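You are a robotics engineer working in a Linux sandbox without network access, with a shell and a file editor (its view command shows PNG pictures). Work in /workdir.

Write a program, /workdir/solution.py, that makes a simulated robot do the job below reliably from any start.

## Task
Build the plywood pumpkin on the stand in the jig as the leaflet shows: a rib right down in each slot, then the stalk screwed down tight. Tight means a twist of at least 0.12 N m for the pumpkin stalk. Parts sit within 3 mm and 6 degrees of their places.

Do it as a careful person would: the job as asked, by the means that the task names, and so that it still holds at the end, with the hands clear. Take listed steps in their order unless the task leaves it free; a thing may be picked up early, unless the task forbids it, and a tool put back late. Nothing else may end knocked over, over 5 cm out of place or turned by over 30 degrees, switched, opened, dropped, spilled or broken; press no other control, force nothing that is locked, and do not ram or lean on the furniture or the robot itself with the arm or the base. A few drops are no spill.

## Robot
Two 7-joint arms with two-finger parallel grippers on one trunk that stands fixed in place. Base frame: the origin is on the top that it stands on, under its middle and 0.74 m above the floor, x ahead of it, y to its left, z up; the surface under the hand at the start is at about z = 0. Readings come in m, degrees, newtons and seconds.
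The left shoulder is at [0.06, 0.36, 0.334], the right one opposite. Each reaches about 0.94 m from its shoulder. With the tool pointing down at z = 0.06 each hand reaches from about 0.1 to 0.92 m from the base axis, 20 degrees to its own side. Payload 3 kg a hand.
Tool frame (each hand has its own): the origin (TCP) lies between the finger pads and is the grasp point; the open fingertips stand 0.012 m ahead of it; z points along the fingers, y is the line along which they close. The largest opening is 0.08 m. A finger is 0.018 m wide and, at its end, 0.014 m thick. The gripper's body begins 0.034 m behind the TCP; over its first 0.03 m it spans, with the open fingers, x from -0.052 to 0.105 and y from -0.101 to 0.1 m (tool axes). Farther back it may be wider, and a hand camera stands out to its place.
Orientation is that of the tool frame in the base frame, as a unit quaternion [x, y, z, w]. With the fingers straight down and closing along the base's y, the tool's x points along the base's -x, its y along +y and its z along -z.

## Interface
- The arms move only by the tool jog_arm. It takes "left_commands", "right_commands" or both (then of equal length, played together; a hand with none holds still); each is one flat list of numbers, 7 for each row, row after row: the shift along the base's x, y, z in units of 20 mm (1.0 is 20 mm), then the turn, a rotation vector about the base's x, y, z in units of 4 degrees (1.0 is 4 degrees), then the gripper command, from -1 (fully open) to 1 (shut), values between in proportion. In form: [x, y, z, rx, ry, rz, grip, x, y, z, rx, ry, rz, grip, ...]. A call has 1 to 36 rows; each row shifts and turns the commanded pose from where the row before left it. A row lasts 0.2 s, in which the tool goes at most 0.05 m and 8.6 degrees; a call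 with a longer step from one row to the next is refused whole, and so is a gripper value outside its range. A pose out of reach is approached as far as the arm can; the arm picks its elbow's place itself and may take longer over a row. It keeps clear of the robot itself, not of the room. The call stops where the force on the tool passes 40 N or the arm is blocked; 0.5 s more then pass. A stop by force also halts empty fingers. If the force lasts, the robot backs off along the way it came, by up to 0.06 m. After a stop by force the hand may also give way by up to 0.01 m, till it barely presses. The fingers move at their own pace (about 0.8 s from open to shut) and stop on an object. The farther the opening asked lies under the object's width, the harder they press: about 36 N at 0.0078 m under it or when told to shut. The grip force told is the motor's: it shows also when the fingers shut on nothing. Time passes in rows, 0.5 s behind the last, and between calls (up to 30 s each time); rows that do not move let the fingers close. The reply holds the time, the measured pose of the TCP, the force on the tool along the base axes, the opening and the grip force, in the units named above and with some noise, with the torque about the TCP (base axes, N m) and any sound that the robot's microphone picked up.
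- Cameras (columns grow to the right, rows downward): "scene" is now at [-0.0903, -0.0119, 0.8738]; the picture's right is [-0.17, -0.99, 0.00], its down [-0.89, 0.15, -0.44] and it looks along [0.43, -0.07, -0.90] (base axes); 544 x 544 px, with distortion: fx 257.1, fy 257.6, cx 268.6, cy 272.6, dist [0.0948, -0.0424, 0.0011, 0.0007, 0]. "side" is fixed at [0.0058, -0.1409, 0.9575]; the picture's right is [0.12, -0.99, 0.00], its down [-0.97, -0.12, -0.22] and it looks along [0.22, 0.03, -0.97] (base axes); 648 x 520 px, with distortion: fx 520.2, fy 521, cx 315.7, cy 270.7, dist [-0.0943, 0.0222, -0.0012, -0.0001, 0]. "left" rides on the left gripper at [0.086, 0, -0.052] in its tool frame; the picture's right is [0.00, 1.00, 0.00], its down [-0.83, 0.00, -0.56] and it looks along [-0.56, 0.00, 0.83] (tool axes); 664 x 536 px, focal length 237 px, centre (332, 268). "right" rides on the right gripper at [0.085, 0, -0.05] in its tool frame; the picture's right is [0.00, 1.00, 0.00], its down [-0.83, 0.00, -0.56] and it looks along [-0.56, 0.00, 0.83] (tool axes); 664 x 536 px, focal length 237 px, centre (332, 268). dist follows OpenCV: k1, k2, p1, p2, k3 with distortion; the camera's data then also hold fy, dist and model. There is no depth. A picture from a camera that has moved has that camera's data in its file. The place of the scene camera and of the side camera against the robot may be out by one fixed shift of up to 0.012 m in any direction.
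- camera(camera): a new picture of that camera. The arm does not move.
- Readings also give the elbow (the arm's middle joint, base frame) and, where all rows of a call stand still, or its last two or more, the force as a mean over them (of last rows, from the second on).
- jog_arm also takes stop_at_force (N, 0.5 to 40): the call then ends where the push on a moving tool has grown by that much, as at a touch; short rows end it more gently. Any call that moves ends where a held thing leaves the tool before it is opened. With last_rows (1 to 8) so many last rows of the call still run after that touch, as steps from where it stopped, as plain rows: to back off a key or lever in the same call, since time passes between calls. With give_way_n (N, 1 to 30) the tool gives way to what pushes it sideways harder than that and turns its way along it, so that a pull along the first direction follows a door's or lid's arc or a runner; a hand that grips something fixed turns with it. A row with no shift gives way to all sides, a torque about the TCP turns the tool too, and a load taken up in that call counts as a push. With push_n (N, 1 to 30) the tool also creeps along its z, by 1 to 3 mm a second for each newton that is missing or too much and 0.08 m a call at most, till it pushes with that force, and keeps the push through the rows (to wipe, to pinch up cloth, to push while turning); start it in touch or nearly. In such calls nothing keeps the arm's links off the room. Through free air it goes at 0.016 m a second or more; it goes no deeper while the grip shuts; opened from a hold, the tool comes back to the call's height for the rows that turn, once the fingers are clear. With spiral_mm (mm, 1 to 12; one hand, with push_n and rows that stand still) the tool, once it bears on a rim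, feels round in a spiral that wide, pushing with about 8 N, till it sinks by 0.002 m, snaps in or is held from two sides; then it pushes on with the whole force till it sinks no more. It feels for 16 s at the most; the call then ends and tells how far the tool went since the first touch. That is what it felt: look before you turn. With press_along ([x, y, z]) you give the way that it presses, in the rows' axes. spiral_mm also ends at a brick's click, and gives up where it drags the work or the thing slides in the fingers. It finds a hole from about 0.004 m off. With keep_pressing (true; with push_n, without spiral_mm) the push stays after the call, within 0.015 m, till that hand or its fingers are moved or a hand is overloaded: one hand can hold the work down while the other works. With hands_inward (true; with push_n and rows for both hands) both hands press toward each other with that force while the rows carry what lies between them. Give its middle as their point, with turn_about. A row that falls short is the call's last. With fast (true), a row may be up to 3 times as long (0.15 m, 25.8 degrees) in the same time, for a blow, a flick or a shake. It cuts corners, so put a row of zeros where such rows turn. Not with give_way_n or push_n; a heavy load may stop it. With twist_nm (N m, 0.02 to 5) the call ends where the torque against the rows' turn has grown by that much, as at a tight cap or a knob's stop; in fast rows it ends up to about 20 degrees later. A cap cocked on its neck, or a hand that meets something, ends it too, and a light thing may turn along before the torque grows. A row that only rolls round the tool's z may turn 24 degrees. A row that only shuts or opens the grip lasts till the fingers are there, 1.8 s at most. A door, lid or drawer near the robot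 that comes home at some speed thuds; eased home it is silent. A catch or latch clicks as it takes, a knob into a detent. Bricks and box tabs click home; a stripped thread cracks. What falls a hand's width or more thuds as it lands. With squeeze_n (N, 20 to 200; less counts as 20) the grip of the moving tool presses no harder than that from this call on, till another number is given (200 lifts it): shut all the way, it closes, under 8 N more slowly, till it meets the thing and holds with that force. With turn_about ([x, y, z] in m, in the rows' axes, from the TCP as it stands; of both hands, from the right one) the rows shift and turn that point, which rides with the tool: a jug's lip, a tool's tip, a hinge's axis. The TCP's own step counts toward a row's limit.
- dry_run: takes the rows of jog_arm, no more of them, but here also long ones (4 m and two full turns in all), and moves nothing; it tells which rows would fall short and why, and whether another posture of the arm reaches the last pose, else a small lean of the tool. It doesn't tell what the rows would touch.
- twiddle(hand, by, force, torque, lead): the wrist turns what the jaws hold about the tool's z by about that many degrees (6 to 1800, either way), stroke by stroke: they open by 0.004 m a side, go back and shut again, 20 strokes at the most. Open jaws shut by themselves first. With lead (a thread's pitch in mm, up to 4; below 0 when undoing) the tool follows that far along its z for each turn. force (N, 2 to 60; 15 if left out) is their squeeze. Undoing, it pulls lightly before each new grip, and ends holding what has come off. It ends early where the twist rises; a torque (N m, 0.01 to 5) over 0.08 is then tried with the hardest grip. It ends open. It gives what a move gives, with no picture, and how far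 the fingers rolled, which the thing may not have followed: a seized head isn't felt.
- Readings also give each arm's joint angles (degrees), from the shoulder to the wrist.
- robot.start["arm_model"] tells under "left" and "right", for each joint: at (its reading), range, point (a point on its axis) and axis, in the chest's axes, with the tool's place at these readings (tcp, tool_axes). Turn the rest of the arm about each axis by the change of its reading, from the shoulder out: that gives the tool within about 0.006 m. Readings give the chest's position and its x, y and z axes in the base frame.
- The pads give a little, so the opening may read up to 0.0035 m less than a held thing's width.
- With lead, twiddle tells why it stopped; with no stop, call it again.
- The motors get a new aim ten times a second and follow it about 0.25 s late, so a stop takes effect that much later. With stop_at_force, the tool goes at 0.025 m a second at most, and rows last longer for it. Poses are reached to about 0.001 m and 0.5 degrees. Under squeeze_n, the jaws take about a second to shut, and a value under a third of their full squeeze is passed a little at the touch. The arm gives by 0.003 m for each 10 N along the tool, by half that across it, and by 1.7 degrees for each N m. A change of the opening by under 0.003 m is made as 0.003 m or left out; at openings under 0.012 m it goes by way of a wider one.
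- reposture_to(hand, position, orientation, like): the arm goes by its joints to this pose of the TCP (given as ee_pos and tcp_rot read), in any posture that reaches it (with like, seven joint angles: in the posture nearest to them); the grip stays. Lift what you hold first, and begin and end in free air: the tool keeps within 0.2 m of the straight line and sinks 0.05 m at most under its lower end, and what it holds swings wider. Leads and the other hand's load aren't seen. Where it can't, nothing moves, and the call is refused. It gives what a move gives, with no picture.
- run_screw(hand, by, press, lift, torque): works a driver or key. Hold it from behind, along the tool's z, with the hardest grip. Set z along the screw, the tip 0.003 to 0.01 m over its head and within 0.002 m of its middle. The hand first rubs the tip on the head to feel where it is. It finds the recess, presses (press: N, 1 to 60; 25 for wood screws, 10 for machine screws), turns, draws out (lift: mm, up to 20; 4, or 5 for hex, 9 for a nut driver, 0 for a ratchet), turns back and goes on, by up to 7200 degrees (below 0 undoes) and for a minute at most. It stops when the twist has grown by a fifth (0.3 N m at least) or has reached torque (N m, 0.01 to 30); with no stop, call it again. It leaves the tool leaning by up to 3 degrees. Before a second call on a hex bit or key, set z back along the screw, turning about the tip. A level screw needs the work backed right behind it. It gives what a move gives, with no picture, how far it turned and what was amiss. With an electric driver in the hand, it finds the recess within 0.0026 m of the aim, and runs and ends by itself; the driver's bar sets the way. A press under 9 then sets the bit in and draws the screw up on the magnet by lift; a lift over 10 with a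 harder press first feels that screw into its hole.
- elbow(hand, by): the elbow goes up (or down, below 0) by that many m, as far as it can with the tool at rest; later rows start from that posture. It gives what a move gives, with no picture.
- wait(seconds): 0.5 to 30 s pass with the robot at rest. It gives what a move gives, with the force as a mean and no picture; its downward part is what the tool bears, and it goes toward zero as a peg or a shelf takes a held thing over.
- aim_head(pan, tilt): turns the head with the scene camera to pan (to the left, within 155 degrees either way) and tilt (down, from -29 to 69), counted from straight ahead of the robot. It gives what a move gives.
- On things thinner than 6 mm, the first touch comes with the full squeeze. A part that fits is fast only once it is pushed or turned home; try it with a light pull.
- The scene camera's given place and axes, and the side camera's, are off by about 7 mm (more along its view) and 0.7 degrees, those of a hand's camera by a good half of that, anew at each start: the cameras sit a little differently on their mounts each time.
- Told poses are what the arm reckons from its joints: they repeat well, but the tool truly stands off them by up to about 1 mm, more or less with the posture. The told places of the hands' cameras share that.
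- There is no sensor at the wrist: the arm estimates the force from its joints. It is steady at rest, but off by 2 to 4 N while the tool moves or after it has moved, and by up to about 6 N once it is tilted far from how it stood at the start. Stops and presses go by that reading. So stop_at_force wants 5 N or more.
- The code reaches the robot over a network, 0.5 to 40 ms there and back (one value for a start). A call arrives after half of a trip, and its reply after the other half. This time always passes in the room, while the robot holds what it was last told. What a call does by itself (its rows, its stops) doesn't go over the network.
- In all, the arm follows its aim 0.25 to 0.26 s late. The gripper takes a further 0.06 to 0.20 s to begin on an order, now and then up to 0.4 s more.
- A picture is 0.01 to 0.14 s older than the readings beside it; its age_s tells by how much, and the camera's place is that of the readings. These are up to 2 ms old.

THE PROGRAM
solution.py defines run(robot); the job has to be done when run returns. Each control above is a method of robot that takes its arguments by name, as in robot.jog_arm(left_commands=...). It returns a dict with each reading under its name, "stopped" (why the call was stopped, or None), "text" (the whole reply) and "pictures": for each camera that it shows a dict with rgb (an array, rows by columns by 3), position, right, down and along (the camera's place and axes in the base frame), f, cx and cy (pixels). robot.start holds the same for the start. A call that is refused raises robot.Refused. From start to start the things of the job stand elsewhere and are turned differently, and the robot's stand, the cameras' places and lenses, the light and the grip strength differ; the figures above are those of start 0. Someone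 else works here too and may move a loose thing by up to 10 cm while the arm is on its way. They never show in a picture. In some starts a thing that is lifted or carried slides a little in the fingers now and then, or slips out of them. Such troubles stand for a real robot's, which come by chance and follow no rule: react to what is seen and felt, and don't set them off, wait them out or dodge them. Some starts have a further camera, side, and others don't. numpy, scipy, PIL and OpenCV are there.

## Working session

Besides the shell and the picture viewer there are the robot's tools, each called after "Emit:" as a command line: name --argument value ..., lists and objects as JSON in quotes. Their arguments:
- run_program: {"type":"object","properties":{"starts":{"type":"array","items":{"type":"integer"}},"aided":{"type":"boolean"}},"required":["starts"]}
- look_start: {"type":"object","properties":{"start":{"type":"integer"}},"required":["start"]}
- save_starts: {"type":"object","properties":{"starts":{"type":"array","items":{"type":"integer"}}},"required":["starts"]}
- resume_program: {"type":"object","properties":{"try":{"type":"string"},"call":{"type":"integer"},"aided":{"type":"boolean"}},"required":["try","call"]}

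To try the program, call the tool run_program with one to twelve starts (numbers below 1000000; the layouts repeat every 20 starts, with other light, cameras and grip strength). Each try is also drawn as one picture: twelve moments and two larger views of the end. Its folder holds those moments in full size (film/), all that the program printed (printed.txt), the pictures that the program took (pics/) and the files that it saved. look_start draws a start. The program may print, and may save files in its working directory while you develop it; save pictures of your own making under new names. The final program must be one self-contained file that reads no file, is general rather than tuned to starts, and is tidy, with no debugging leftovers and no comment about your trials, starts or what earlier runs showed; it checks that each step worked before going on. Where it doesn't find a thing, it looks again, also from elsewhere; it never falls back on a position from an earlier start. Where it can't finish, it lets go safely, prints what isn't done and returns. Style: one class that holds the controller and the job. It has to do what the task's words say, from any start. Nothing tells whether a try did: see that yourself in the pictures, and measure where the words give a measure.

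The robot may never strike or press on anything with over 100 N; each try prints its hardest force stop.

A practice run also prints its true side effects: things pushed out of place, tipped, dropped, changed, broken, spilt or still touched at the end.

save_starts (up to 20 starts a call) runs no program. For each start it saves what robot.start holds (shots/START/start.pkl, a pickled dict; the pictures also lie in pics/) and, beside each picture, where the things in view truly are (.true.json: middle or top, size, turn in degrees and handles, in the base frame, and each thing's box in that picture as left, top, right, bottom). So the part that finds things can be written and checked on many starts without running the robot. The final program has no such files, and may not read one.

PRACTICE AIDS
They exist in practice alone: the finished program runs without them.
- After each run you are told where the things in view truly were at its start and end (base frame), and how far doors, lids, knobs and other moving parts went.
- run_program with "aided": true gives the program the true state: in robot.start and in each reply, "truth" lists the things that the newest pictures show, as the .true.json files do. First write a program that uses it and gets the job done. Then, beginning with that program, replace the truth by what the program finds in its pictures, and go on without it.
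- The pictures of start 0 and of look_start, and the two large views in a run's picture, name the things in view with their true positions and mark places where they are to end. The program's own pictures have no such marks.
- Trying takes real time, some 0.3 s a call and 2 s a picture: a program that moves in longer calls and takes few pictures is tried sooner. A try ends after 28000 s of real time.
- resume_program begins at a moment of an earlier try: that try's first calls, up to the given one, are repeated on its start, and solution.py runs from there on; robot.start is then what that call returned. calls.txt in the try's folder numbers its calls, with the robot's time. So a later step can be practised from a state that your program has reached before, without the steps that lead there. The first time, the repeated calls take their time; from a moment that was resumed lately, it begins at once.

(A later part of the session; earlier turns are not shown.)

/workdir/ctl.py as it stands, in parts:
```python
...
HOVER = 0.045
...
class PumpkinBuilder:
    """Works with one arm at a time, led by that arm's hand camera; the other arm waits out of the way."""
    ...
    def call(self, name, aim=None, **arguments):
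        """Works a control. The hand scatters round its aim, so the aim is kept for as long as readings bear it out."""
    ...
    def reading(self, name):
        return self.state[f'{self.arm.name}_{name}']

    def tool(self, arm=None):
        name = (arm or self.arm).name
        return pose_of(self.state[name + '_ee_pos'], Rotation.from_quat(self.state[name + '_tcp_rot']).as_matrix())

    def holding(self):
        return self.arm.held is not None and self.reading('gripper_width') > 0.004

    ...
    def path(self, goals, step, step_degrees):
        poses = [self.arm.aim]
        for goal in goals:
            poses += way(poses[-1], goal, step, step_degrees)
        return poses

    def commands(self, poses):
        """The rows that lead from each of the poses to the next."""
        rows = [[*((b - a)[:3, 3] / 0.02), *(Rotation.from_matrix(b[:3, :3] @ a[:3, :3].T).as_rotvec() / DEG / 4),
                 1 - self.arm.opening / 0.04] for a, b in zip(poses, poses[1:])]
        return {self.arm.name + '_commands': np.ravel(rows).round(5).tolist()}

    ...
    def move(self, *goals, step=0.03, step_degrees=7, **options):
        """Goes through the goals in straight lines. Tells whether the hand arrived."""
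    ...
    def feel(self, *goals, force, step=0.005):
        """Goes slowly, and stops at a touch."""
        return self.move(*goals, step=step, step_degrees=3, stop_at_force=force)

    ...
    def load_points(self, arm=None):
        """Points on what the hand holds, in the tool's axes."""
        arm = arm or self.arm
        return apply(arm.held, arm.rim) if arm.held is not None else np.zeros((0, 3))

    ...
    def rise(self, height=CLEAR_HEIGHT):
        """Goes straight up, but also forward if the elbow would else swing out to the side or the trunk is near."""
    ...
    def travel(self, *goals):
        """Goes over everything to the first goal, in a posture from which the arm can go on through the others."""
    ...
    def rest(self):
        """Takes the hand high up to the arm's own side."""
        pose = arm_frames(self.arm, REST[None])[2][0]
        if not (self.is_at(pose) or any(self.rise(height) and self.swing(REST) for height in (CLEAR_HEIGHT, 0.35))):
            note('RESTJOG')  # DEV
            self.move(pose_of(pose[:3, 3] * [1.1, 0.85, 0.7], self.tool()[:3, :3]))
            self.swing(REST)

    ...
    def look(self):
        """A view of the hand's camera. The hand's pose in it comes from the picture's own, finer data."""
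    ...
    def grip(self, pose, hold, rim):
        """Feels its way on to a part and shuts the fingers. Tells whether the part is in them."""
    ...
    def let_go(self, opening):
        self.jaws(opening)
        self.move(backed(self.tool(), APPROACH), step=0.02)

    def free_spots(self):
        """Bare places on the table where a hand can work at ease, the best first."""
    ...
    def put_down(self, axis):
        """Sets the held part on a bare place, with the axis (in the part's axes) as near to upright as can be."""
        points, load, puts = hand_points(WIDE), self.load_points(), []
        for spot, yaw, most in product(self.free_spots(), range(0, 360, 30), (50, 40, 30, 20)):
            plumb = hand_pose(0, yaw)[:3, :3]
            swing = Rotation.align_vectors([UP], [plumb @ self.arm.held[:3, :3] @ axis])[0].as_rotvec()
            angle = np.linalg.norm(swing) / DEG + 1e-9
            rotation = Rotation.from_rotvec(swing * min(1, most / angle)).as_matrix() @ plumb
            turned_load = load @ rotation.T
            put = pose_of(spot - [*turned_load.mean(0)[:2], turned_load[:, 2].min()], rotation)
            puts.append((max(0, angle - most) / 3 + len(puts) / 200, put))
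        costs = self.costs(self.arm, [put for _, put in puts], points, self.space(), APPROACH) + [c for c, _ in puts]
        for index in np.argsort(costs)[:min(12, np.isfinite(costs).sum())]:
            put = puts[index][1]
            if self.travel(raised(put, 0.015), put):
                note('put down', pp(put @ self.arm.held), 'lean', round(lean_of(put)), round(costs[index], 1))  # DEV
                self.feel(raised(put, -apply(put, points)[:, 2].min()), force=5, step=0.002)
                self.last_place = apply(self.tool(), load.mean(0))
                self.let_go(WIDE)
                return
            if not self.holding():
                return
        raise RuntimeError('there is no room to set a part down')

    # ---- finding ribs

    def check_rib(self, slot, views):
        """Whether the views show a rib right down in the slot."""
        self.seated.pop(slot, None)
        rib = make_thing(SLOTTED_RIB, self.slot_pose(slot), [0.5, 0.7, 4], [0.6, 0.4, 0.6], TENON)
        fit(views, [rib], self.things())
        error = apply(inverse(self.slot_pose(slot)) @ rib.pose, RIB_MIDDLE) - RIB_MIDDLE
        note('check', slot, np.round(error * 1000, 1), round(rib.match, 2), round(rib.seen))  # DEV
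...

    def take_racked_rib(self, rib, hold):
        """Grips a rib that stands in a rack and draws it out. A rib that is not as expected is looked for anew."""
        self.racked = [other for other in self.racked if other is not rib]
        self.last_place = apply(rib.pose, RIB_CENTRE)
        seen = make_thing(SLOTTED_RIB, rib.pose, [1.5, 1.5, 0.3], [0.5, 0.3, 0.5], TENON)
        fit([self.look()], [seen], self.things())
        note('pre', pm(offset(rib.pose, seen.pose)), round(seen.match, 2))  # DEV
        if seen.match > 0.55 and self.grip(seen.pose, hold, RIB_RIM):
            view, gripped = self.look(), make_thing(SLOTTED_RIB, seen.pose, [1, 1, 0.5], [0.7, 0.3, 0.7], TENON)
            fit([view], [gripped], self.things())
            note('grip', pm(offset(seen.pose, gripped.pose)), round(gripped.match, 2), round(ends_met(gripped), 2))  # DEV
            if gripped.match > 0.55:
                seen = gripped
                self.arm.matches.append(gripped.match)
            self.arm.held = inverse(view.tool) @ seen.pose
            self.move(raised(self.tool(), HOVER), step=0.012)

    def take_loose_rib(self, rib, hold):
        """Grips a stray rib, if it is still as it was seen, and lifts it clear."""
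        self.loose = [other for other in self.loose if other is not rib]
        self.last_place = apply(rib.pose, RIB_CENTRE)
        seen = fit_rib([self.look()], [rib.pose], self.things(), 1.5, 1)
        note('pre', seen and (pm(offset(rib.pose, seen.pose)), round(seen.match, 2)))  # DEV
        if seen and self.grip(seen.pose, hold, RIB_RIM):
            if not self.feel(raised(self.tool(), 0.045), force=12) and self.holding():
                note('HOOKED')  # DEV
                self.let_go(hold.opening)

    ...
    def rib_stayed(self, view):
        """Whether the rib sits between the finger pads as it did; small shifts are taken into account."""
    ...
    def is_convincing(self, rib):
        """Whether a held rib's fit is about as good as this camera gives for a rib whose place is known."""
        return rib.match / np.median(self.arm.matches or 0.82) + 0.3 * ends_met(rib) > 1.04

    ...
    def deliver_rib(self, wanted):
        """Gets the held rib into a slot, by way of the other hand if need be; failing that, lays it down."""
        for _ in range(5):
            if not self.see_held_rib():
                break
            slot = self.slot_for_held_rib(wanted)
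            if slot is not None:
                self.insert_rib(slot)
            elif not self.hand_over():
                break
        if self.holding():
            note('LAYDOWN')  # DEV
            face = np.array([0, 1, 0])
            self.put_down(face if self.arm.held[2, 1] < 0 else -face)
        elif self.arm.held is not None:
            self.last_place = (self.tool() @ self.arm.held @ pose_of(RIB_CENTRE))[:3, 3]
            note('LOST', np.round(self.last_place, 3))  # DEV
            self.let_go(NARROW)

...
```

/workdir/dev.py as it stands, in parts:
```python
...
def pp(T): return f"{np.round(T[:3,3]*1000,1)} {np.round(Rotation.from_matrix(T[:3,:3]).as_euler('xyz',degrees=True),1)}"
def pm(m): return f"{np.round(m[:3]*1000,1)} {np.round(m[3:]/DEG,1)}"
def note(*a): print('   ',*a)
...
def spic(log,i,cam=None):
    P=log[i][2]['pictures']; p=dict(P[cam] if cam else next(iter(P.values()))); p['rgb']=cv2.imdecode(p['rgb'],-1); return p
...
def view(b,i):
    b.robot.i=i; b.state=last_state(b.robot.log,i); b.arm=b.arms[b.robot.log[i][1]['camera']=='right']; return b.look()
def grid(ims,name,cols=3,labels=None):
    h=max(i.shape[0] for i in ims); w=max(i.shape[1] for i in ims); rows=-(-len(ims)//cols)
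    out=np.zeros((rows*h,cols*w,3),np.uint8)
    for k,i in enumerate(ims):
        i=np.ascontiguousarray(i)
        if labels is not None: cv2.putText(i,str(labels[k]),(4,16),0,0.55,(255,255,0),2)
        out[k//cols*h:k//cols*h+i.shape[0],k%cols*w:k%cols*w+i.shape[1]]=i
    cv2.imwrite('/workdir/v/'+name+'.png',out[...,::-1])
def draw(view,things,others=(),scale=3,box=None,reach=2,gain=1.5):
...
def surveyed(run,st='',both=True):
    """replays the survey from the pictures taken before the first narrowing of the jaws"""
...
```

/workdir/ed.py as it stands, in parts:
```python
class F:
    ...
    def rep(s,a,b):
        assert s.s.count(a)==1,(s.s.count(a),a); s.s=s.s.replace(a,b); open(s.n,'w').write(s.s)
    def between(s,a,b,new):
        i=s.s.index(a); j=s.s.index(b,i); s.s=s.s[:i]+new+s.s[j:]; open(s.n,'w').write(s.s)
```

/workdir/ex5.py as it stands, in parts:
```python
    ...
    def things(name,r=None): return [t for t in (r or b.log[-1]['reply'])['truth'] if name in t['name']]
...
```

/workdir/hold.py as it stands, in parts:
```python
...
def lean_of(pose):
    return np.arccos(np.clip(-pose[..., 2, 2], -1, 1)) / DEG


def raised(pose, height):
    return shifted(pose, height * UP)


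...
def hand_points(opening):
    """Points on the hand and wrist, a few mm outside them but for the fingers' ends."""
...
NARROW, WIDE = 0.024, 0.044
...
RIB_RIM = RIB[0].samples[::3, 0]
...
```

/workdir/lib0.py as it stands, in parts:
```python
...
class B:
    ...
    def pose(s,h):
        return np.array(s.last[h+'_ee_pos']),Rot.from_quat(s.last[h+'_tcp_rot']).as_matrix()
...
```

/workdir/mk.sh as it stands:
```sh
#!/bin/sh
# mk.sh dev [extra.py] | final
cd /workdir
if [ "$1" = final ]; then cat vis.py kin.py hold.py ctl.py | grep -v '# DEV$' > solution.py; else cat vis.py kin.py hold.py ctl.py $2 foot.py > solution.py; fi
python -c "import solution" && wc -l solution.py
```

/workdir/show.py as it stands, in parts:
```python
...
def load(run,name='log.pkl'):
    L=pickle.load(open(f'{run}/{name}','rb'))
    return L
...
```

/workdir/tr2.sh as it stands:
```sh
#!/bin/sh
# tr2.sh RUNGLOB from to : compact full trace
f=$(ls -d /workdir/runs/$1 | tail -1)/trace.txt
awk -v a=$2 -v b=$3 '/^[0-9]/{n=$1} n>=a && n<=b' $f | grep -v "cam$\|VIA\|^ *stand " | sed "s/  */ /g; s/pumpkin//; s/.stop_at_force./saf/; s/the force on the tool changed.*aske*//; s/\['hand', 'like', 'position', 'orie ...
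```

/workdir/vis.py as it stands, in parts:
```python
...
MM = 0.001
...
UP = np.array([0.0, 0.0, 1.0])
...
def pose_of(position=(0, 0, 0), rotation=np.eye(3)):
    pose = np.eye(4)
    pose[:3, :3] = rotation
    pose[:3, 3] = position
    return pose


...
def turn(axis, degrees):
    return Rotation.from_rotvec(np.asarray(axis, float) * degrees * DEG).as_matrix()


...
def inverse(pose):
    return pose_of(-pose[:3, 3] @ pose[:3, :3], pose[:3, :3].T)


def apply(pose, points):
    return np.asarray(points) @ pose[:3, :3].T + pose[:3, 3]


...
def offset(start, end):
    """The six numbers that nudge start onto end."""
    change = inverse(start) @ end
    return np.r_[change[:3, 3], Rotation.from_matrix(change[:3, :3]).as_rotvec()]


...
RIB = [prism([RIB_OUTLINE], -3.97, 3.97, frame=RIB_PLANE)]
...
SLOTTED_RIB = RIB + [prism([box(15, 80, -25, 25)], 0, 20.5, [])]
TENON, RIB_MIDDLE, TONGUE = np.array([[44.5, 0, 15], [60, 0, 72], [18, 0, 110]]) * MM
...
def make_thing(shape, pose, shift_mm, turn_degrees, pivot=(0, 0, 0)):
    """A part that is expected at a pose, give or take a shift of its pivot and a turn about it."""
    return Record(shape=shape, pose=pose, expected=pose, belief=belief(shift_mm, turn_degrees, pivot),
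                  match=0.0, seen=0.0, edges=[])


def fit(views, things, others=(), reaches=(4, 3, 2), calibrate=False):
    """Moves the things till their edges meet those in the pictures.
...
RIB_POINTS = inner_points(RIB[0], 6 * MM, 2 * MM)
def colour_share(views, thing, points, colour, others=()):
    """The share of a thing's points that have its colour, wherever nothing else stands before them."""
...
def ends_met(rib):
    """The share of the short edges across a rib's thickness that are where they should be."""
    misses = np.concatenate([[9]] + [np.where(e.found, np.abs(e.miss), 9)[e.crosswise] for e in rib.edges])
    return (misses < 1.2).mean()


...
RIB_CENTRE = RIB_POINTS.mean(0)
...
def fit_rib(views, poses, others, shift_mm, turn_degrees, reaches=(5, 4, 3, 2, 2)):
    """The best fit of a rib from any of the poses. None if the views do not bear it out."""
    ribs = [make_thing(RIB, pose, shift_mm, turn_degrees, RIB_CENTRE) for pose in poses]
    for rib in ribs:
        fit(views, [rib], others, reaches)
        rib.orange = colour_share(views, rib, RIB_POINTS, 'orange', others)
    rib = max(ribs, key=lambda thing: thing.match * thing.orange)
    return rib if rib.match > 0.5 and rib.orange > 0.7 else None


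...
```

```bash
cd /workdir && W=230 ./tr2.sh '022_start59' 100 200
```

```text
 held [([[-0.0, 0.1, -0.1], [-0.0, 0.0, -0.1]], 0.89, 0.89), ([[-0.1, 0.1, -0.0], [-0.1, 0.0, -0.1]], 0.89, 0.89)]
101 jogr [ 416.5 -154.6 117.7] w079 F[0.7, 0.0, -0.9] [saf] | rib [ 9 -1 34] z[0.026, 0.142] y30.0 t0
102 jogr [ 416.4 -154.8 101.1] w079 F[-0.3, -0.2, 1.1] [saf] ['row 14 : '] | rib [10 0 34] z[0.009, 0.125] y30.0 t0
 gap -0.0 [[0.0, 0.1], [-0.2, 0.1]]
103 jogr [ 416.4 -154.9 101. ] w241 F[-0.2, -0.3, 0.4] | rib [10 0 34] z[0.009, 0.125] y30.0 t0
104 jogr [ 416.2 -154.8 156.1] w241 F[1.5, -1.3, 0.7] | rib [10 0 89] z[0.009, 0.125] y30.0 t0
 check 30 [ 0.2 -0. -0.1] 0.85 63
108 jogr [ 416. -154.4 196.9] w241 F[0.9, -0.7, -1.6] 
109 repr [364.9 10.7 197. ] w241 F[-1.0, -2.9, 1.1]  
111 jogr [364.1 9.6 155.9] w241 F[2.4, -1.7, 0.1] | rib [ 8 -1 89] z[0.009, 0.125] y90.0 t0
 plan right 14.3 hold [ 59. 0. 101.] [180. 0. 180.] 0.024 lean 0 [47.5, 5.6, 3.0, 141.5, -1.0, 33.0, -38.7]
 pre [-0.1 0.9 0. ] [0.1 0. 0.1] 0.91
113 jogr [364.2 9.6 156.3] w241 F[2.5, -1.7, -0.1] | rib [ 8 0 89] z[0.009, 0.125] y90.0 t0
114 jogr [364.4 10.3 105.6] w241 F[1.0, -0.1, -0.9] [saf] | rib [ 9 -1 39] z[0.009, 0.125] y90.0 t0
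115 jogr [364.5 10.6 100.6] w241 F[0.1, -0.5, 0.7] [saf] | rib [10 -1 34] z[0.009, 0.125] y90.0 t0
116 jogr [364.5 10.6 100.6] w079 F[0.1, -0.6, 0.8] | rib [10 -1 34] z[0.009, 0.125] y90.0 t0
 grip [ 0. -0.3 -0. ] [ 0.1 -0. 0.2] 0.87 0.92
118 jogr [364.5 9.8 145.2] w072 F[0.2, -1.0, -2.1] | rib [10 -1 67] z[0.02, 0.136] y90.0 t0
 held [([[-0.0, 0.0, 0.0], [-0.0, -0.1, 0.0]], 0.17, 0.23), ([[-0.1, 1.5, -0.7], [-0.1, -0.7, -0.7]], 0.47, 0.31)]
122 jogr [364.1 9.3 305.4] w068 F[1.2, -2.0, -0.7] | rib [10 0 67] z[0.18, 0.296] y90.0 t0
123 repr [311.4 131.5 297.1] w068 F[-0.4, -0.8, -0.1]  | rib [10 0 67] z[0.181, 0.29] y145.0 t23
125 jogr [312.1 131.7 197. ] w068 F[-0.8, -2.0, 0.1] | rib [10 -1 68] z[0.081, 0.19] y145.0 t23
129 repl [391.2 245.1 302.8] w799 F[-0.4, -1.3, 1.0]  
132 repl [386.3 359.8 763.8] w799 F[-0.2, -0.4, -1.5]  
 SHOWN (array([ 59.7, 0.9, 134.6]), '[ -0.3 -1. -34. ] [0.1 0. 0.1]', 0.92)
 own view [0.2 1. 0.2] [-0. 0. 0.] 0.93 0.92
 carry 1
134 jogr [357.3 -91.9 182. ] w F[0.9, -2.0, 0.7] ['row 10 : the held thing left the tool; the commanded pose is'] 
 LOST [ 0.36 -0.092 0.118]
135 jogr [357.5 -91.7 182.1] w241 F[1.0, -1.6, 0.3] 
136 jogr [354.5 -93.6 237.2] w241 F[1.2, -1.0, 1.0] 
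139 repr [ 393.3 -217.6 330.3] w241 F[0.0, -2.1, 0.1]  
144 repr [452. 0.8 329.9] w241 F[0.7, -2.4, 0.9]  
149 repr [326.7 33.6 330.2] w241 F[1.1, -2.5, 0.3]  
154 repr [234.3 -58.1 329.9] w241 F[-0.2, -1.9, 0.6]  
 check 90 [-0.2 0.3 0.2] 0.36 291
 check 150 [-0.2 -0.4 -0.2] 0.22 284
 check 330 [-0.1 0.2 0.5] 0.33 247
 check 270 [-0.1 -0.2 -0.2] 0.27 235
 check 210 [-0.2 -0.2 -0.1] 0.28 277
 spot [ 0.297 -0.088 0.019] ('[ 360.9 -143.6 22.5] [-95.2 5.8 90. ]', 0.81)
159 repr [ 306.2 -145.4 210.3] w241 F[1.4, -0.8, 1.0]  
164 repr [332.8 -43.9 209.8] w241 F[0.8, 0.4, -0.1]  
169 repr [232.2 -71.2 209.8] w241 F[-0.4, -3.0, -1.3]  
 FOUND [ 360.9 -144. 23. ] [-95.1 6.4 90.1] [ 0.29 -0.087 0.01 ] 0.76 0.98
 loose plans 16 [35.4 35.5 36.5 36.6]
174 repr [ 245.2 -117.4 202.9] w241 F[0.9, -1.7, -0.3]  
176 jogr [ 245. -117.4 74.2] w439 F[0.2, -1.7, 0.3] 
 plan right 35.4 hold [ 21. -9. 110.6] [ 90. 0. 180.] 0.044 lean 8 [17.8, 0.3, 31.4, 168.9, -34.0, 15.0, -8.1]
 pre ('[-0.2 -0. 0.1] [ 0.2 -0.1 0.3]', 0.9)
178 jogr [ 245.3 -117.5 74.2] w439 F[0.2, -1.8, 0.2] 
179 jogr [ 249.3 -123.2 24.8] w439 F[0.0, -3.4, -0.3] [saf] 
180 jogr [ 249.8 -124.5 17.6] w439 F[-0.2, -1.3, -1.1] [saf] 
181 jogr [ 249.8 -124.2 17.5] w13 F[-0.6, -2.1, -1.1] | rib [-30 -45 7] z[-0.002, 0.025] y90.0 t95
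182 jogr [ 249.7 -124.4 62.1] w13 F[-0.4, -1.7, -0.3] [saf] | rib [-29 -45 7] z[0.042, 0.07] y90.0 t95
 edge held None
 LAYDOWN
184 jogr [ 249.8 -124.1 16.4] w13 F[-0.4, -0.6, -1.1] [saf] ['row 11 : '] | rib [-29 -45 5] z[-0.001, 0.025] y91.0 t96
185 jogr [ 249.8 -123.9 17. ] w439 F[0.3, -0.5, -0.9] 
186 jogr [ 245.1 -117. 72. ] w439 F[-0.1, -1.0, -1.1] 
187 jogr [ 245.4 -117.1 203.1] w439 F[0.7, -1.8, -1.6] 
188 repr [ 387.3 -360.1 763.9] w439 F[-0.9, -1.1, 0.5]  
```

View /workdir/runs/022_start59/film.png

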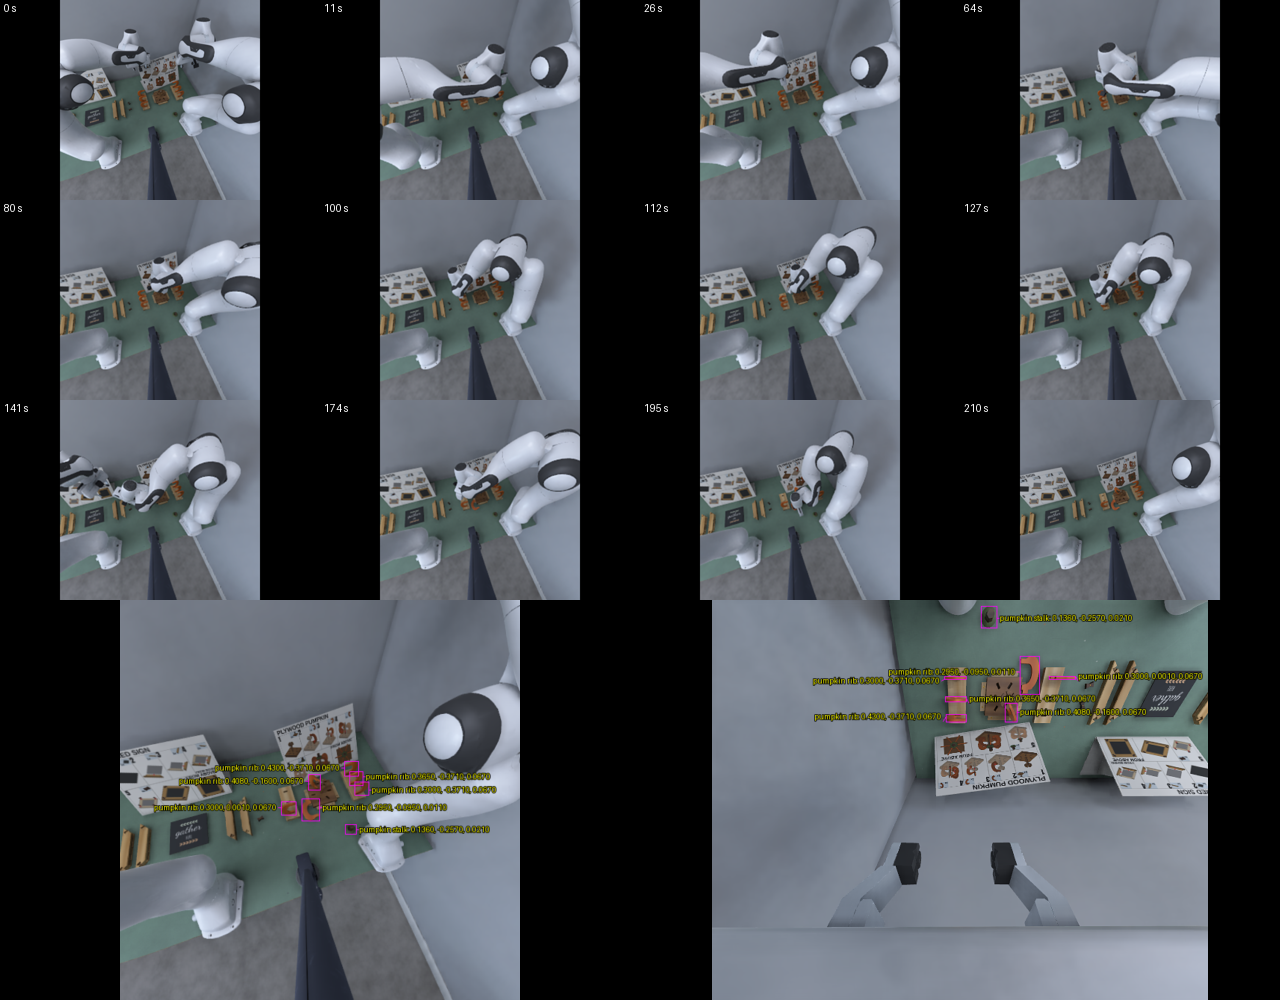

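```bash
cd /workdir && cat > t1.py <<'E'
from dev import *
b,L=surveyed('022','59')
print([round(a.elbow_room,3) for a in b.arms])
for i in range(1,len(L)):
    r=L[i][2]
    if L[i][0] in('jog_arm','reposture_to') and r['right_elbow'][1]<-0.40: print(i,L[i][0],r['right_elbow'],r['right_joint angles'],r['right_ee_pos'],r['right_contact_force'],r['stopped'])
ims=[spic(L,i)['rgb'] for i in (119,177,183)]
grid(ims,'a',3)
E
python t1.py
```

```text
    survey 10 [ 1.2 -2.9 -2.2] [-0.2 -0.4  0.1] [ 365.3 -185.2    0. ] [-0. -0.  0.] [0.93, 0.95, 0.96, 0.96, 0.96, 0.94, 0.95] [ 136.7 -257.7   -0.5] [  0.1  -0.1 -19.9] ('[ 489.8 -260.3    1.1] [-0.  -0.1  8.5]', 0.94) [0.57, 0.52]
[0.57, 0.52]
62 reposture_to [-0.0839, -0.4101, 0.6231] [30.3, -41.0, 21.0, 149.6, 14.5, 70.0, 86.6] [0.2597, -0.0791, 0.3602] [0.8, -0.2, 0.6] None
154 reposture_to [-0.066, -0.419, 0.629] [37.4, -38.4, 20.8, 152.6, 14.1, 64.6, 63.0] [0.2343, -0.0581, 0.3299] [-0.2, -1.9, 0.6] None
174 reposture_to [-0.0349, -0.4021, 0.644] [39.2, -31.7, 19.7, 169.3, 3.5, 43.6, -37.1] [0.2452, -0.1174, 0.2029] [0.9, -1.7, -0.3] None
```

View /workdir/v/a.png

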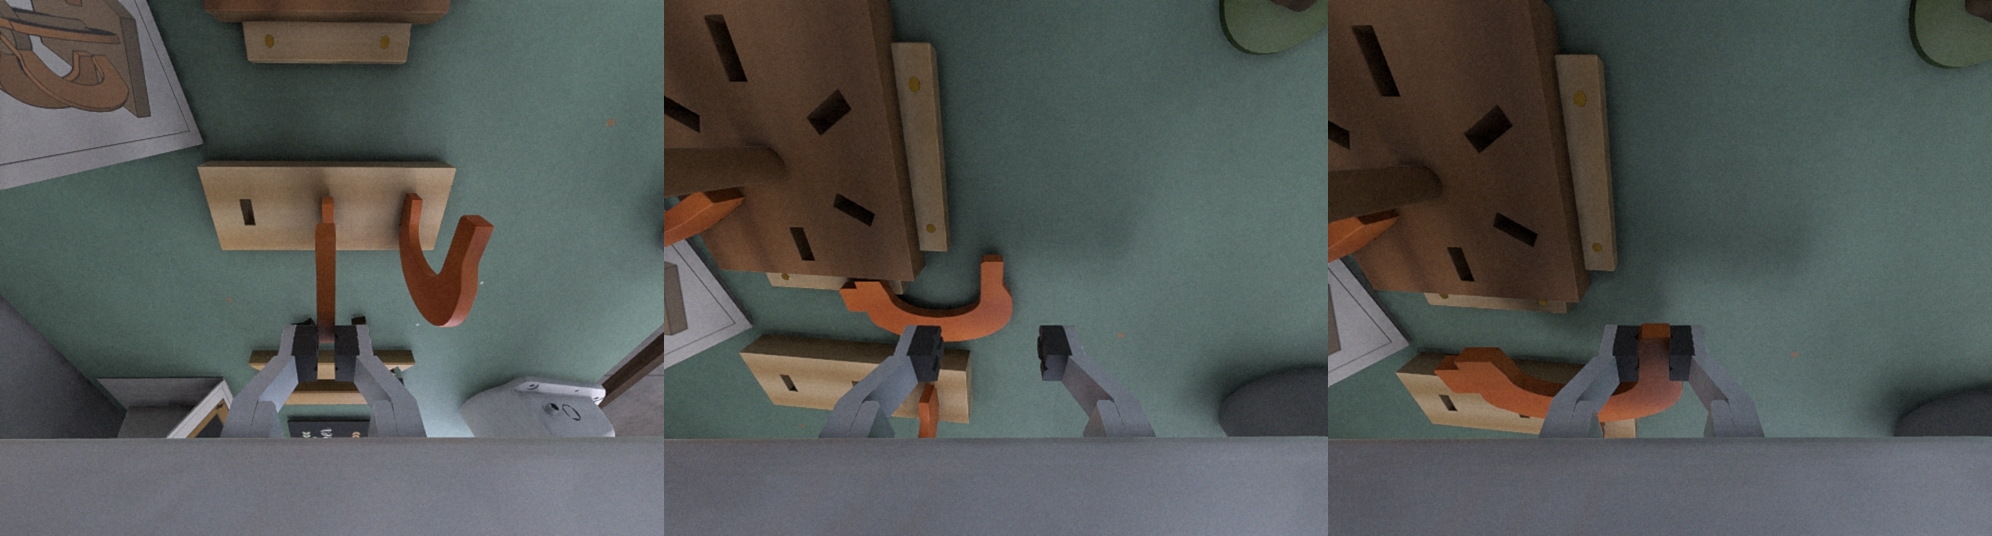

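```bash
cd /workdir && cat > t1.py <<'E'
from dev import *
b,L=surveyed('022','59')
b.racked=[r for r in b.racked if not (r.pose[1,3]>-0.1 and r.pose[0,3]>0.33)]
rib=pose_of(np.array([360.9,-144,23])*MM,Rotation.from_euler('xyz',[-95.1,6.4,90.1],degrees=True).as_matrix())
v=view(b,177)
seen=fit_rib([v],[rib],b.things(),1.5,1)
b.state=L[181][2]; b.arm.held=inverse(b.tool())@seen.pose; b.arm.rim=RIB_RIM
v=view(b,183); held=b.arm.held
tips = pose_of([0, 0, 0.009])
guesses = [v.tool @ tips @ pose_of(rotation=turn([0, 1, 0], droop) @ turn(UP, twist)) @ inverse(tips) @ held
                   for droop, twist in product(range(-40, 41, 8), range(-10, 11, 5))]
ribs = [make_thing(RIB, pose, 3, 5, RIB_CENTRE) for pose in guesses]
for r in ribs:
    fit([v],[r],b.things(),(12, 9, 6, 4, 3, 2, 2)); r.orange=colour_share([v], r, RIB_POINTS, 'orange', b.things())
ribs.sort(key=lambda r:-r.match*r.orange)
for r in ribs[:5]: print(pm(offset(v.tool@held,r.pose)),r.match,r.orange,r.seen)
e=make_thing(RIB,v.tool@held,3,5)
grid([draw(v,[e],scale=600),draw(v,[ribs[0]],scale=600),np.repeat((v.orange[280:445,80:400]*255).astype(np.uint8)[...,None],3,2)],'a',3)
b.arm.opening=0
t=time.time()
spots=b.free_spots(); print(spots.round(3),time.time()-t)
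import types
def costs(arm,poses,points,space,approach=0):
    c=PumpkinBuilder.costs(b,arm,poses,points,space,approach); print(np.isfinite(c).sum(),len(c),np.sort(c)[:10]); print([pp(p) for p in poses[:4]]);raise SystemExit
b.costs=costs
face=np.array([0,1,0]); print(b.arm.held[:3,1]); b.put_down(face if b.arm.held[2, 1] < 0 else -face)
E
python t1.py
```

```text
    survey 10 [ 1.2 -2.9 -2.2] [-0.2 -0.4  0.1] [ 365.3 -185.2    0. ] [-0. -0.  0.] [0.93, 0.95, 0.96, 0.96, 0.96, 0.94, 0.95] [ 136.7 -257.7   -0.5] [  0.1  -0.1 -19.9] ('[ 489.8 -260.3    1.1] [-0.  -0.1  8.5]', 0.94) [0.57, 0.52]
[ 0.5  0.4 -0.1] [ 0.1 -0.3  0.1] 0.8377192982456141 0.6986795430089913 109.0
[0.3 0.4 0. ] [ 0.1 -0.2  0.1] 0.8289473684210527 0.6988232143077195 109.0
[ 0.4  0.4 -0.1] [ 0.1 -0.2  0.1] 0.8245614035087719 0.6994013955780104 109.0
[-3.5  1.9  0.4] [ 0.4  2.  -1. ] 0.475 0.7247240214895171 115.0
[ 5.5 -0.5  0. ] [-0.9 -2.2  0.4] 0.45045045045045046 0.6800606217639485 106.0
[[ 0.19  0.09  0.  ]
 [ 0.19 -0.09  0.  ]
 [ 0.16 -0.    0.  ]
 [ 0.16  0.03  0.  ]
 [ 0.16 -0.03  0.  ]
 [ 0.16  0.12  0.  ]
 [ 0.16 -0.12  0.  ]
 [ 0.16  0.06  0.  ]] 1.1791536808013916
[-0.00102193 -0.00032472  0.99999943]
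0 384 [inf inf inf inf inf inf inf inf inf inf]
['[156.9 130.8  10.3] [ 180.    -0.1 -180. ]', '[156.9 130.8  10.3] [ 180.    -0.1 -180. ]', '[156.9 130.8  10.3] [ 180.    -0.1 -180. ]', '[156.9 130.8  10.3] [ 180.    -0.1 -180. ]']
```

View /workdir/v/a.png

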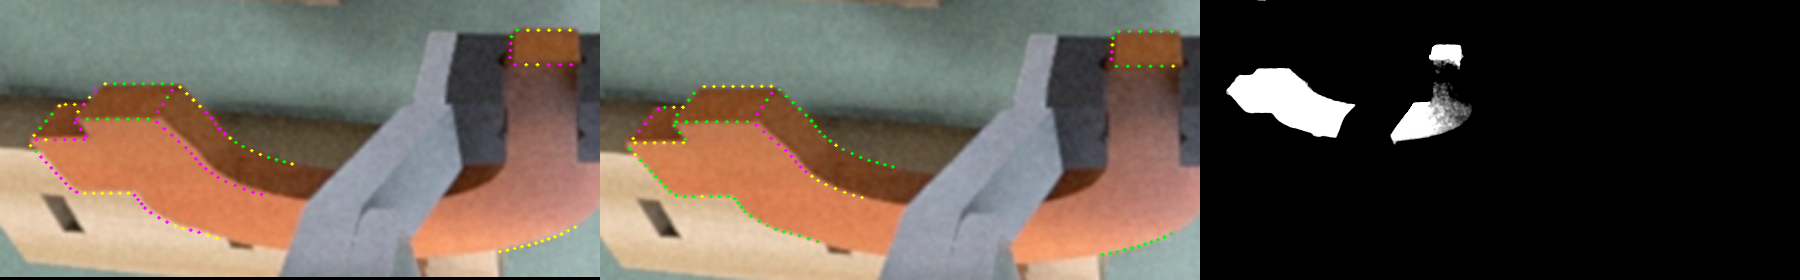

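```bash
cd /workdir && grep -H "SHOWN\|left the tool\|STALK SLID\|LOST\|FOUND" runs/*/trace.txt | sed 's/runs\///; s/\/trace.txt//; s/  */ /g' | cut -c1-190; for r in 017_start34 017_start38 017_start30 017_start25 014_start4; do echo $r; ./tr2.sh $r 1 2000 | grep -B3 -A1 "held \[(\[\[.*\]\], 0\.[0-5]" | grep jog | head -8; done
```

```text
008_start19:131 jog t167.9 [ 365.6 -112.9 102.6] w0.0 F[0.5, -1.2, 0.7] ['push_n', 'spiral_mm'] ['the left tool went since the first touch: [-0.001, 0.0, -0.0006]', 'stops so far: 4, the har
008_start19: LOST 90
009_start1:84 jog t128.7 [364.7 49.5 219.2] w0.0 F[-0.4, 0.6, -0.2] [] ['row 4 : the held thing left the tool; the commanded pose is '] 
009_start1: LOST 150
011_start4: LOST 210
011_start4:130 jogl t196.9 [ 204.3 -210.6 178.6] w0.0 F[0.9, 0.8, 0.0] [] ['heard: thud', 'row 6 : the held thing left the tool; the commanded pose is '] 
013_start4:146 jogl t179.6 [597.4 201.3 40.8] w0.0 F[1.0, 1.2, 1.6] ['stop_at_force'] ['row 10 : the held thing left the tool; the commanded pose is'] | rib [-15 21 31] z[0.0, 0.008] y11.0 t
013_start4: FOUND [566.4 141.5 3.8] [-90.1 -0.3 10.7] [0.61 0.222 0.004] 0.93 0.99
014_start4:146 jogr t200.0 [ 430.1 -330.5 145.4] w0.0 F[0.0, -0.4, -1.7] [] ['row 4 : the held thing left the tool; the commanded pose is '] | rib [ 2 -3 76] z[0.006, 0.131] y-90.0 t8
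014_start4: LOST [ 0.43 -0.33 0.116]
014_start4: FOUND [ 430. -269.6 9. ] [ 1.4 7.9 -90.1] [ 0.428 -0.337 0.071] 0.95 0.94
014_start4: STALK SLID
016_start1:234 jogl t286.6 [ 187.4 -118.2 63. ] w0.0 F[-0.6, 1.7, -0.9] ['stop_at_force'] ['row 7 : the held thing left the tool; the commanded pose is '] | stalk [ 0 0 42] z[0.0, 0.042] y-1
016_start1: LOST stalk [ 0.187 -0.118 0.063]
017_start28: SHOWN (array([58.6, 1. , 98.2]), '[-3.4 -0.8 4.7] [0.2 2.2 0.3]', 0.93)
017_start28: SHOWN (array([58.4, 0.7, 99.2]), '[ 5.4 -0.3 -3.2] [ 0.2 -2.7 0.1]', 0.94)
017_start28: SHOWN (array([55. , 0.7, 90.1]), '[-5.3 -0.4 15.4] [ 0.1 5.8 -0. ]', 0.91)
017_start28: FOUND [ 91.1 -33.7 3.1] [-89.9 -0.6 -58. ] [ 0.182 -0.045 0.004] 0.66 0.98
017_start33: SHOWN (array([60.5, -0.1, 99.9]), '[-12.7 1.3 8.1] [ 0.7 6.6 -0.1]', 0.89)
017_start33: FOUND [147.9 228.7 4.5] [ -90. 0.2 -132.7] [0.161 0.138 0.004] 0.78 0.99
017_start33: FOUND [169.3 68.6 2.1] [-89.3 -0.4 64.2] [0.131 0.151 0.003] 0.75 0.99
017_start33: FOUND [600.9 144. 2.6] [-89.4 -0.5 103.3] [0.519 0.184 0.004] 0.79 0.99
017_start33: FOUND [ 41.2 162.9 4.1] [-90. -0.5 -61. ] [0.131 0.147 0.005] 0.78 0.99
017_start33: FOUND [437.5 147.1 4.3] [-90.2 0.5 -30.5] [0.523 0.179 0.003] 0.81 0.99
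017_start33: FOUND [387. -75.6 14.1] [-0.2 9.8 40.6] [ 0.439 -0.031 0.074] 0.8 0.97
017_start33: FOUND [387. -75.7 13.5] [ 5.7 6.3 100.9] [ 0.382 -0.01 0.077] 0.76 0.97
017_start33: FOUND [388.7 -72.2 13.7] [-0.4 9.7 40.1] [ 0.441 -0.027 0.074] 0.84 0.96
017_start33: FOUND [ 303.3 -230.6 17. ] [96.6 -2.1 59.4] [ 0.393 -0.216 0.011] 0.75 0.98
017_start33: FOUND [389. -71.7 13.4] [-0.4 9.4 39.9] [ 0.441 -0.027 0.074] 0.81 0.93
017_start33: FOUND [388.5 -71.7 13.6] [-0.4 9.5 39.7] [ 0.441 -0.027 0.074] 0.81 0.86
017_start33: FOUND [389.3 -71.6 13.3] [-0.5 9.4 39.8] [ 0.442 -0.027 0.074] 0.81 0.86
017_start33: FOUND [388.9 -72. 13.7] [-0.5 9.8 40. ] [ 0.441 -0.027 0.074] 0.81 0.86
017_start33: FOUND [389. -71.4 13.3] [-0.3 9.4 39.7] [ 0.442 -0.027 0.074] 0.85 0.97
017_start33: FOUND [388.9 -71.6 13.5] [-0.6 9.5 39.7] [ 0.441 -0.027 0.074] 0.82 0.97
017_start33: FOUND [389.1 -71.6 13.4] [-0.5 9.6 39.7] [ 0.442 -0.027 0.074] 0.8 0.86
017_start33: FOUND [389.4 -71. 13.5] [-0.4 9.3 39.8] [ 0.442 -0.027 0.074] 0.85 0.97
017_start33: FOUND [389.5 -71.1 13.2] [-0.3 9.3 39.9] [ 0.442 -0.027 0.074] 0.84 0.97
017_start33: FOUND [389.4 -71.1 13.6] [-0.4 9.4 39.8] [ 0.442 -0.027 0.074] 0.82 0.97
017_start33: FOUND [389.4 -71.1 13.6] [-0.3 9.4 39.8] [ 0.442 -0.027 0.074] 0.83 0.97
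017_start34:117 jogr t124.4 [363.1 59.7 145.6] w0.0 F[-1.0, 0.6, 1.5] [] ['row 4 : the held thing left the tool; the commanded pose is '] | rib [ 9 -2 79] z[0.009, 0.125] y90.0 t1
017_start34: LOST [0.363 0.06 0.116]
017_start34: FOUND [363.3 1.6 0.8] [-0. 0.2 89.6] [0.364 0.06 0.071] 0.94 0.95
017_start34: SHOWN (array([ 58.3, 0.5, 123.3]), '[ -1.7 -1.2 -21.3] [-0.1 1.2 0.3]', 0.86)
017_start34: SHOWN (array([ 59.3, 0.5, 130. ]), '[-3.8 -0.5 -6.3] [0.2 0.3 0.1]', 0.82)
017_start34: STALK SLID
017_start38:200 jogl t225.8 [ 429.5 -319.4 158.6] w0.0 F[0.0, 1.9, -2.2] [] ['row 4 : the held thing left the tool; the commanded pose is '] 
017_start38: LOST [ 0.43 -0.328 0.116]
017_start38: FOUND [ 430. -270.7 -0.4] [ -0. -0. -90.1] [ 0.43 -0.328 0.071] 0.94 0.99
022_start59: SHOWN (array([ 59.7, 0.9, 134.6]), '[ -0.3 -1. -34. ] [0.1 0. 0.1]', 0.92)
022_start59:134 jogr t148.1 [357.3 -91.9 182. ] w0.0 F[0.9, -2.0, 0.7] [] ['row 10 : the held thing left the tool; the commanded pose is'] 
022_start59: LOST [ 0.36 -0.092 0.118]
022_start59: FOUND [ 360.9 -144. 23. ] [-95.1 6.4 90.1] [ 0.29 -0.087 0.01 ] 0.76 0.98
017_start34
163 jogr [363.1 61.5 100.8] w24 F[0.3, -1.4, 3.2] [saf] | rib [10 -2 34] z[0.009, 0.125] y90.0 t0
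164 jogr [363.3 61.5 100.8] w08 F[1.1, -1.4, 3.0] | rib [10 -2 34] z[0.009, 0.125] y90.0 t0
165 jogr [362.6 61.1 145.7] w077 F[-1.0, -1.2, 0.0] [saf] | rib [ 9 -1 57] z[0.031, 0.148] y90.0 t1
169 jogr [363. 61.1 305.9] w077 F[-0.6, -2.1, 0.4] | rib [ 9 -1 56] z[0.191, 0.308] y90.0 t1
187 jogr [364.1 -78.2 168.2] w074 F[-0.4, 0.1, 2.5] | rib [11 -1 62] z[0.048, 0.164] y90.0 t0
189 jogr [364.1 -78.2 198.4] w074 F[-2.4, -0.7, -0.1] [saf] | rib [11 -1 62] z[0.078, 0.194] y90.0 t0
190 jogr [363.8 -78.5 254.3] w074 F[-1.2, 0.1, -0.5] | rib [11 -1 62] z[0.134, 0.25] y90.0 t0
194 jogr [394.5 -79. 305.9] w074 F[-2.5, -0.6, 0.5] | rib [10 0 62] z[0.186, 0.302] y90.0 t0
017_start38
017_start30
017_start25
014_start4
```

```bash
cd /workdir && python - <<'E'
from ed import F
F('vis.py').rep("return rib if rib.match > 0.5 and rib.orange > 0.7 else None","return rib if min(rib.match, rib.orange) > 0.5 and rib.match * rib.orange > 0.4 else None")
f=F('ctl.py')
f.rep("""            turned_load = load @ rotation.T
            put = pose_of(spot - [*turned_load.mean(0)[:2], turned_load[:, 2].min()], rotation)
""","""            lowest = (np.vstack([load, points]) @ rotation[2]).min()
            put = pose_of(spot - [*(rotation @ load.mean(0))[:2], lowest], rotation)
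""")
f.between("""        for index in np.argsort(costs)[:min(12, np.isfinite(costs).sum())]:""","""    # ---- finding ribs""","""        for index in np.argsort(costs)[:min(12, np.isfinite(costs).sum())]:
            put = puts[index][1]
            if not self.holding() or self.travel(raised(put, 0.015), put):
                note('put down', pp(put @ self.arm.held), 'lean', round(lean_of(put)), round(costs[index], 1))  # DEV
                break
        self.lower_and_let_go()

    def lower_and_let_go(self):
        \"\"\"Lowers the held part straight down till it or the hand touches, and leaves it there.\"\"\"
        if self.holding():
            self.feel(raised(self.tool(), -apply(self.tool(), hand_points(WIDE))[:, 2].min()), force=5, step=0.003)
        self.last_place = apply(self.tool(), self.load_points().mean(0))
        self.let_go(WIDE)

""")
f.rep("""            if self.holding():
                self.feel(raised(self.tool(), -self.tool()[2, 3]), force=5)
                self.let_go(WIDE)
            self.rest()""","""            if self.holding():
                self.lower_and_let_go()
            self.rest()""")
f.between("""    def take_racked_rib(self, rib, hold):""","""    def take_loose_rib(""","""    def see_racked_rib(self, view, pose, shift_mm):
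        rib = make_thing(SLOTTED_RIB, pose, [shift_mm, shift_mm, 0.4], [0.6, 0.3, 0.6], TENON)
        fit([view], [rib], self.things())
        note('racked', pm(offset(pose, rib.pose)), round(rib.match, 2), round(ends_met(rib), 2))  # DEV
        return rib

    def take_racked_rib(self, rib, hold):
        \"\"\"Grips a rib that stands in a rack and draws it out. A rib that is not as expected is looked for anew.\"\"\"
        self.racked = [other for other in self.racked if other is not rib]
        self.last_place = apply(rib.pose, RIB_CENTRE)
        rib = self.see_racked_rib(self.look(), rib.pose, 1.5)
        if not (rib.match > 0.55 and self.grip(rib.pose, hold, RIB_RIM)):
            return
        view, start = self.look(), self.arm.aim
        gripped = self.see_racked_rib(view, rib.pose, 1)
        if gripped.match > 0.55:
            rib = gripped
            self.arm.matches.append(rib.match)
        self.arm.held = inverse(view.tool) @ rib.pose
        self.move(raised(start, HOVER), step=0.012)
        if self.holding() and not self.rib_stayed(self.look()):
            self.put_back(rib, start)

    def put_back(self, rib, start):
        \"\"\"Lets a rib that slid as it was drawn out down into its rack again, so that it can be gripped afresh.\"\"\"
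        self.feel(raised(start, -0.002), force=6, step=0.003)
        rib = self.see_racked_rib(self.look(), rib.pose, 1)
        note('PUTBACK', pm(offset(start, self.tool())), self.is_convincing(rib))  # DEV
        if self.tool()[2, 3] > start[2, 3] + 0.002 and self.is_convincing(rib):
            self.let_go(NARROW)
            self.racked.append(rib)
        elif self.holding():
            self.move(raised(start, HOVER), step=0.012)

""")
E
cat ed.py; cat > drop.py <<'E'


import zlib
class Dropper(PumpkinBuilder):
    def __init__(self, robot):
        super().__init__(robot)
        self.rng = np.random.default_rng(zlib.crc32(np.ascontiguousarray(robot.start['pictures']['left']['rgb']).tobytes()) + SEED)
        self.plan_drops = list(self.rng.choice(6, DROPS, replace=False))
        self.stalk_drops = STALK_DROPS
    def drop_along(self, poses, at):
        for first in range(0, at, 30):
            part = poses[first:min(first + 30, at) + 1]
            rows = self.commands(part)
            if first + 30 >= at:
                self.arm.opening = self.reading('gripper_width') + 0.008
                tail = (poses[at:at + 3] + [poses[min(at + 2, len(poses) - 1)]] * 4)[:5]
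                for k, v in self.commands(tail).items(): rows[k] += v
            self.call('jog_arm', **rows)
        self.call('wait', seconds=1)
        self.arm.opening = 0
        self.move(self.arm.aim)
    def carry_rib(self, goal):
        if len(self.seated) in self.plan_drops and apply(self.tool(), self.load_points())[:, 2].min() < 0.09:
            self.plan_drops.remove(len(self.seated))
            poses = self.path([raised(goal, HOVER) @ inverse(self.arm.held)], 0.025, 6)
            at = int(self.rng.integers(1, len(poses)))
            note('DROP', at, len(poses))
            self.drop_along(poses, at)
            return False
        return super().carry_rib(goal)
    def start_stalk(self):
        if self.stalk_drops:
            self.stalk_drops -= 1
            self.rise()
            goal = pose_of(self.stand.pose[:3, 3] + [0, 0, self.tool()[2, 3]], self.tool()[:3, :3])
            poses = self.path([goal], 0.025, 6)
            at = int(self.rng.integers(1, len(poses)))
            note('DROPSTALK', at, len(poses))
            self.drop_along(poses, at)
            return False
        return super().start_stalk()
SEED, DROPS, STALK_DROPS = 0, 2, 1
def run(robot):
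    Dropper(robot).run()
E
./mk.sh dev drop.py
```

```text
class F:
    def __init__(s,n): s.n=n; s.s=open(n).read()
    def rep(s,a,b):
        assert s.s.count(a)==1,(s.s.count(a),a); s.s=s.s.replace(a,b); open(s.n,'w').write(s.s)
    def between(s,a,b,new):
        i=s.s.index(a); j=s.s.index(b,i); s.s=s.s[:i]+new+s.s[j:]; open(s.n,'w').write(s.s)
1997 solution.py
```

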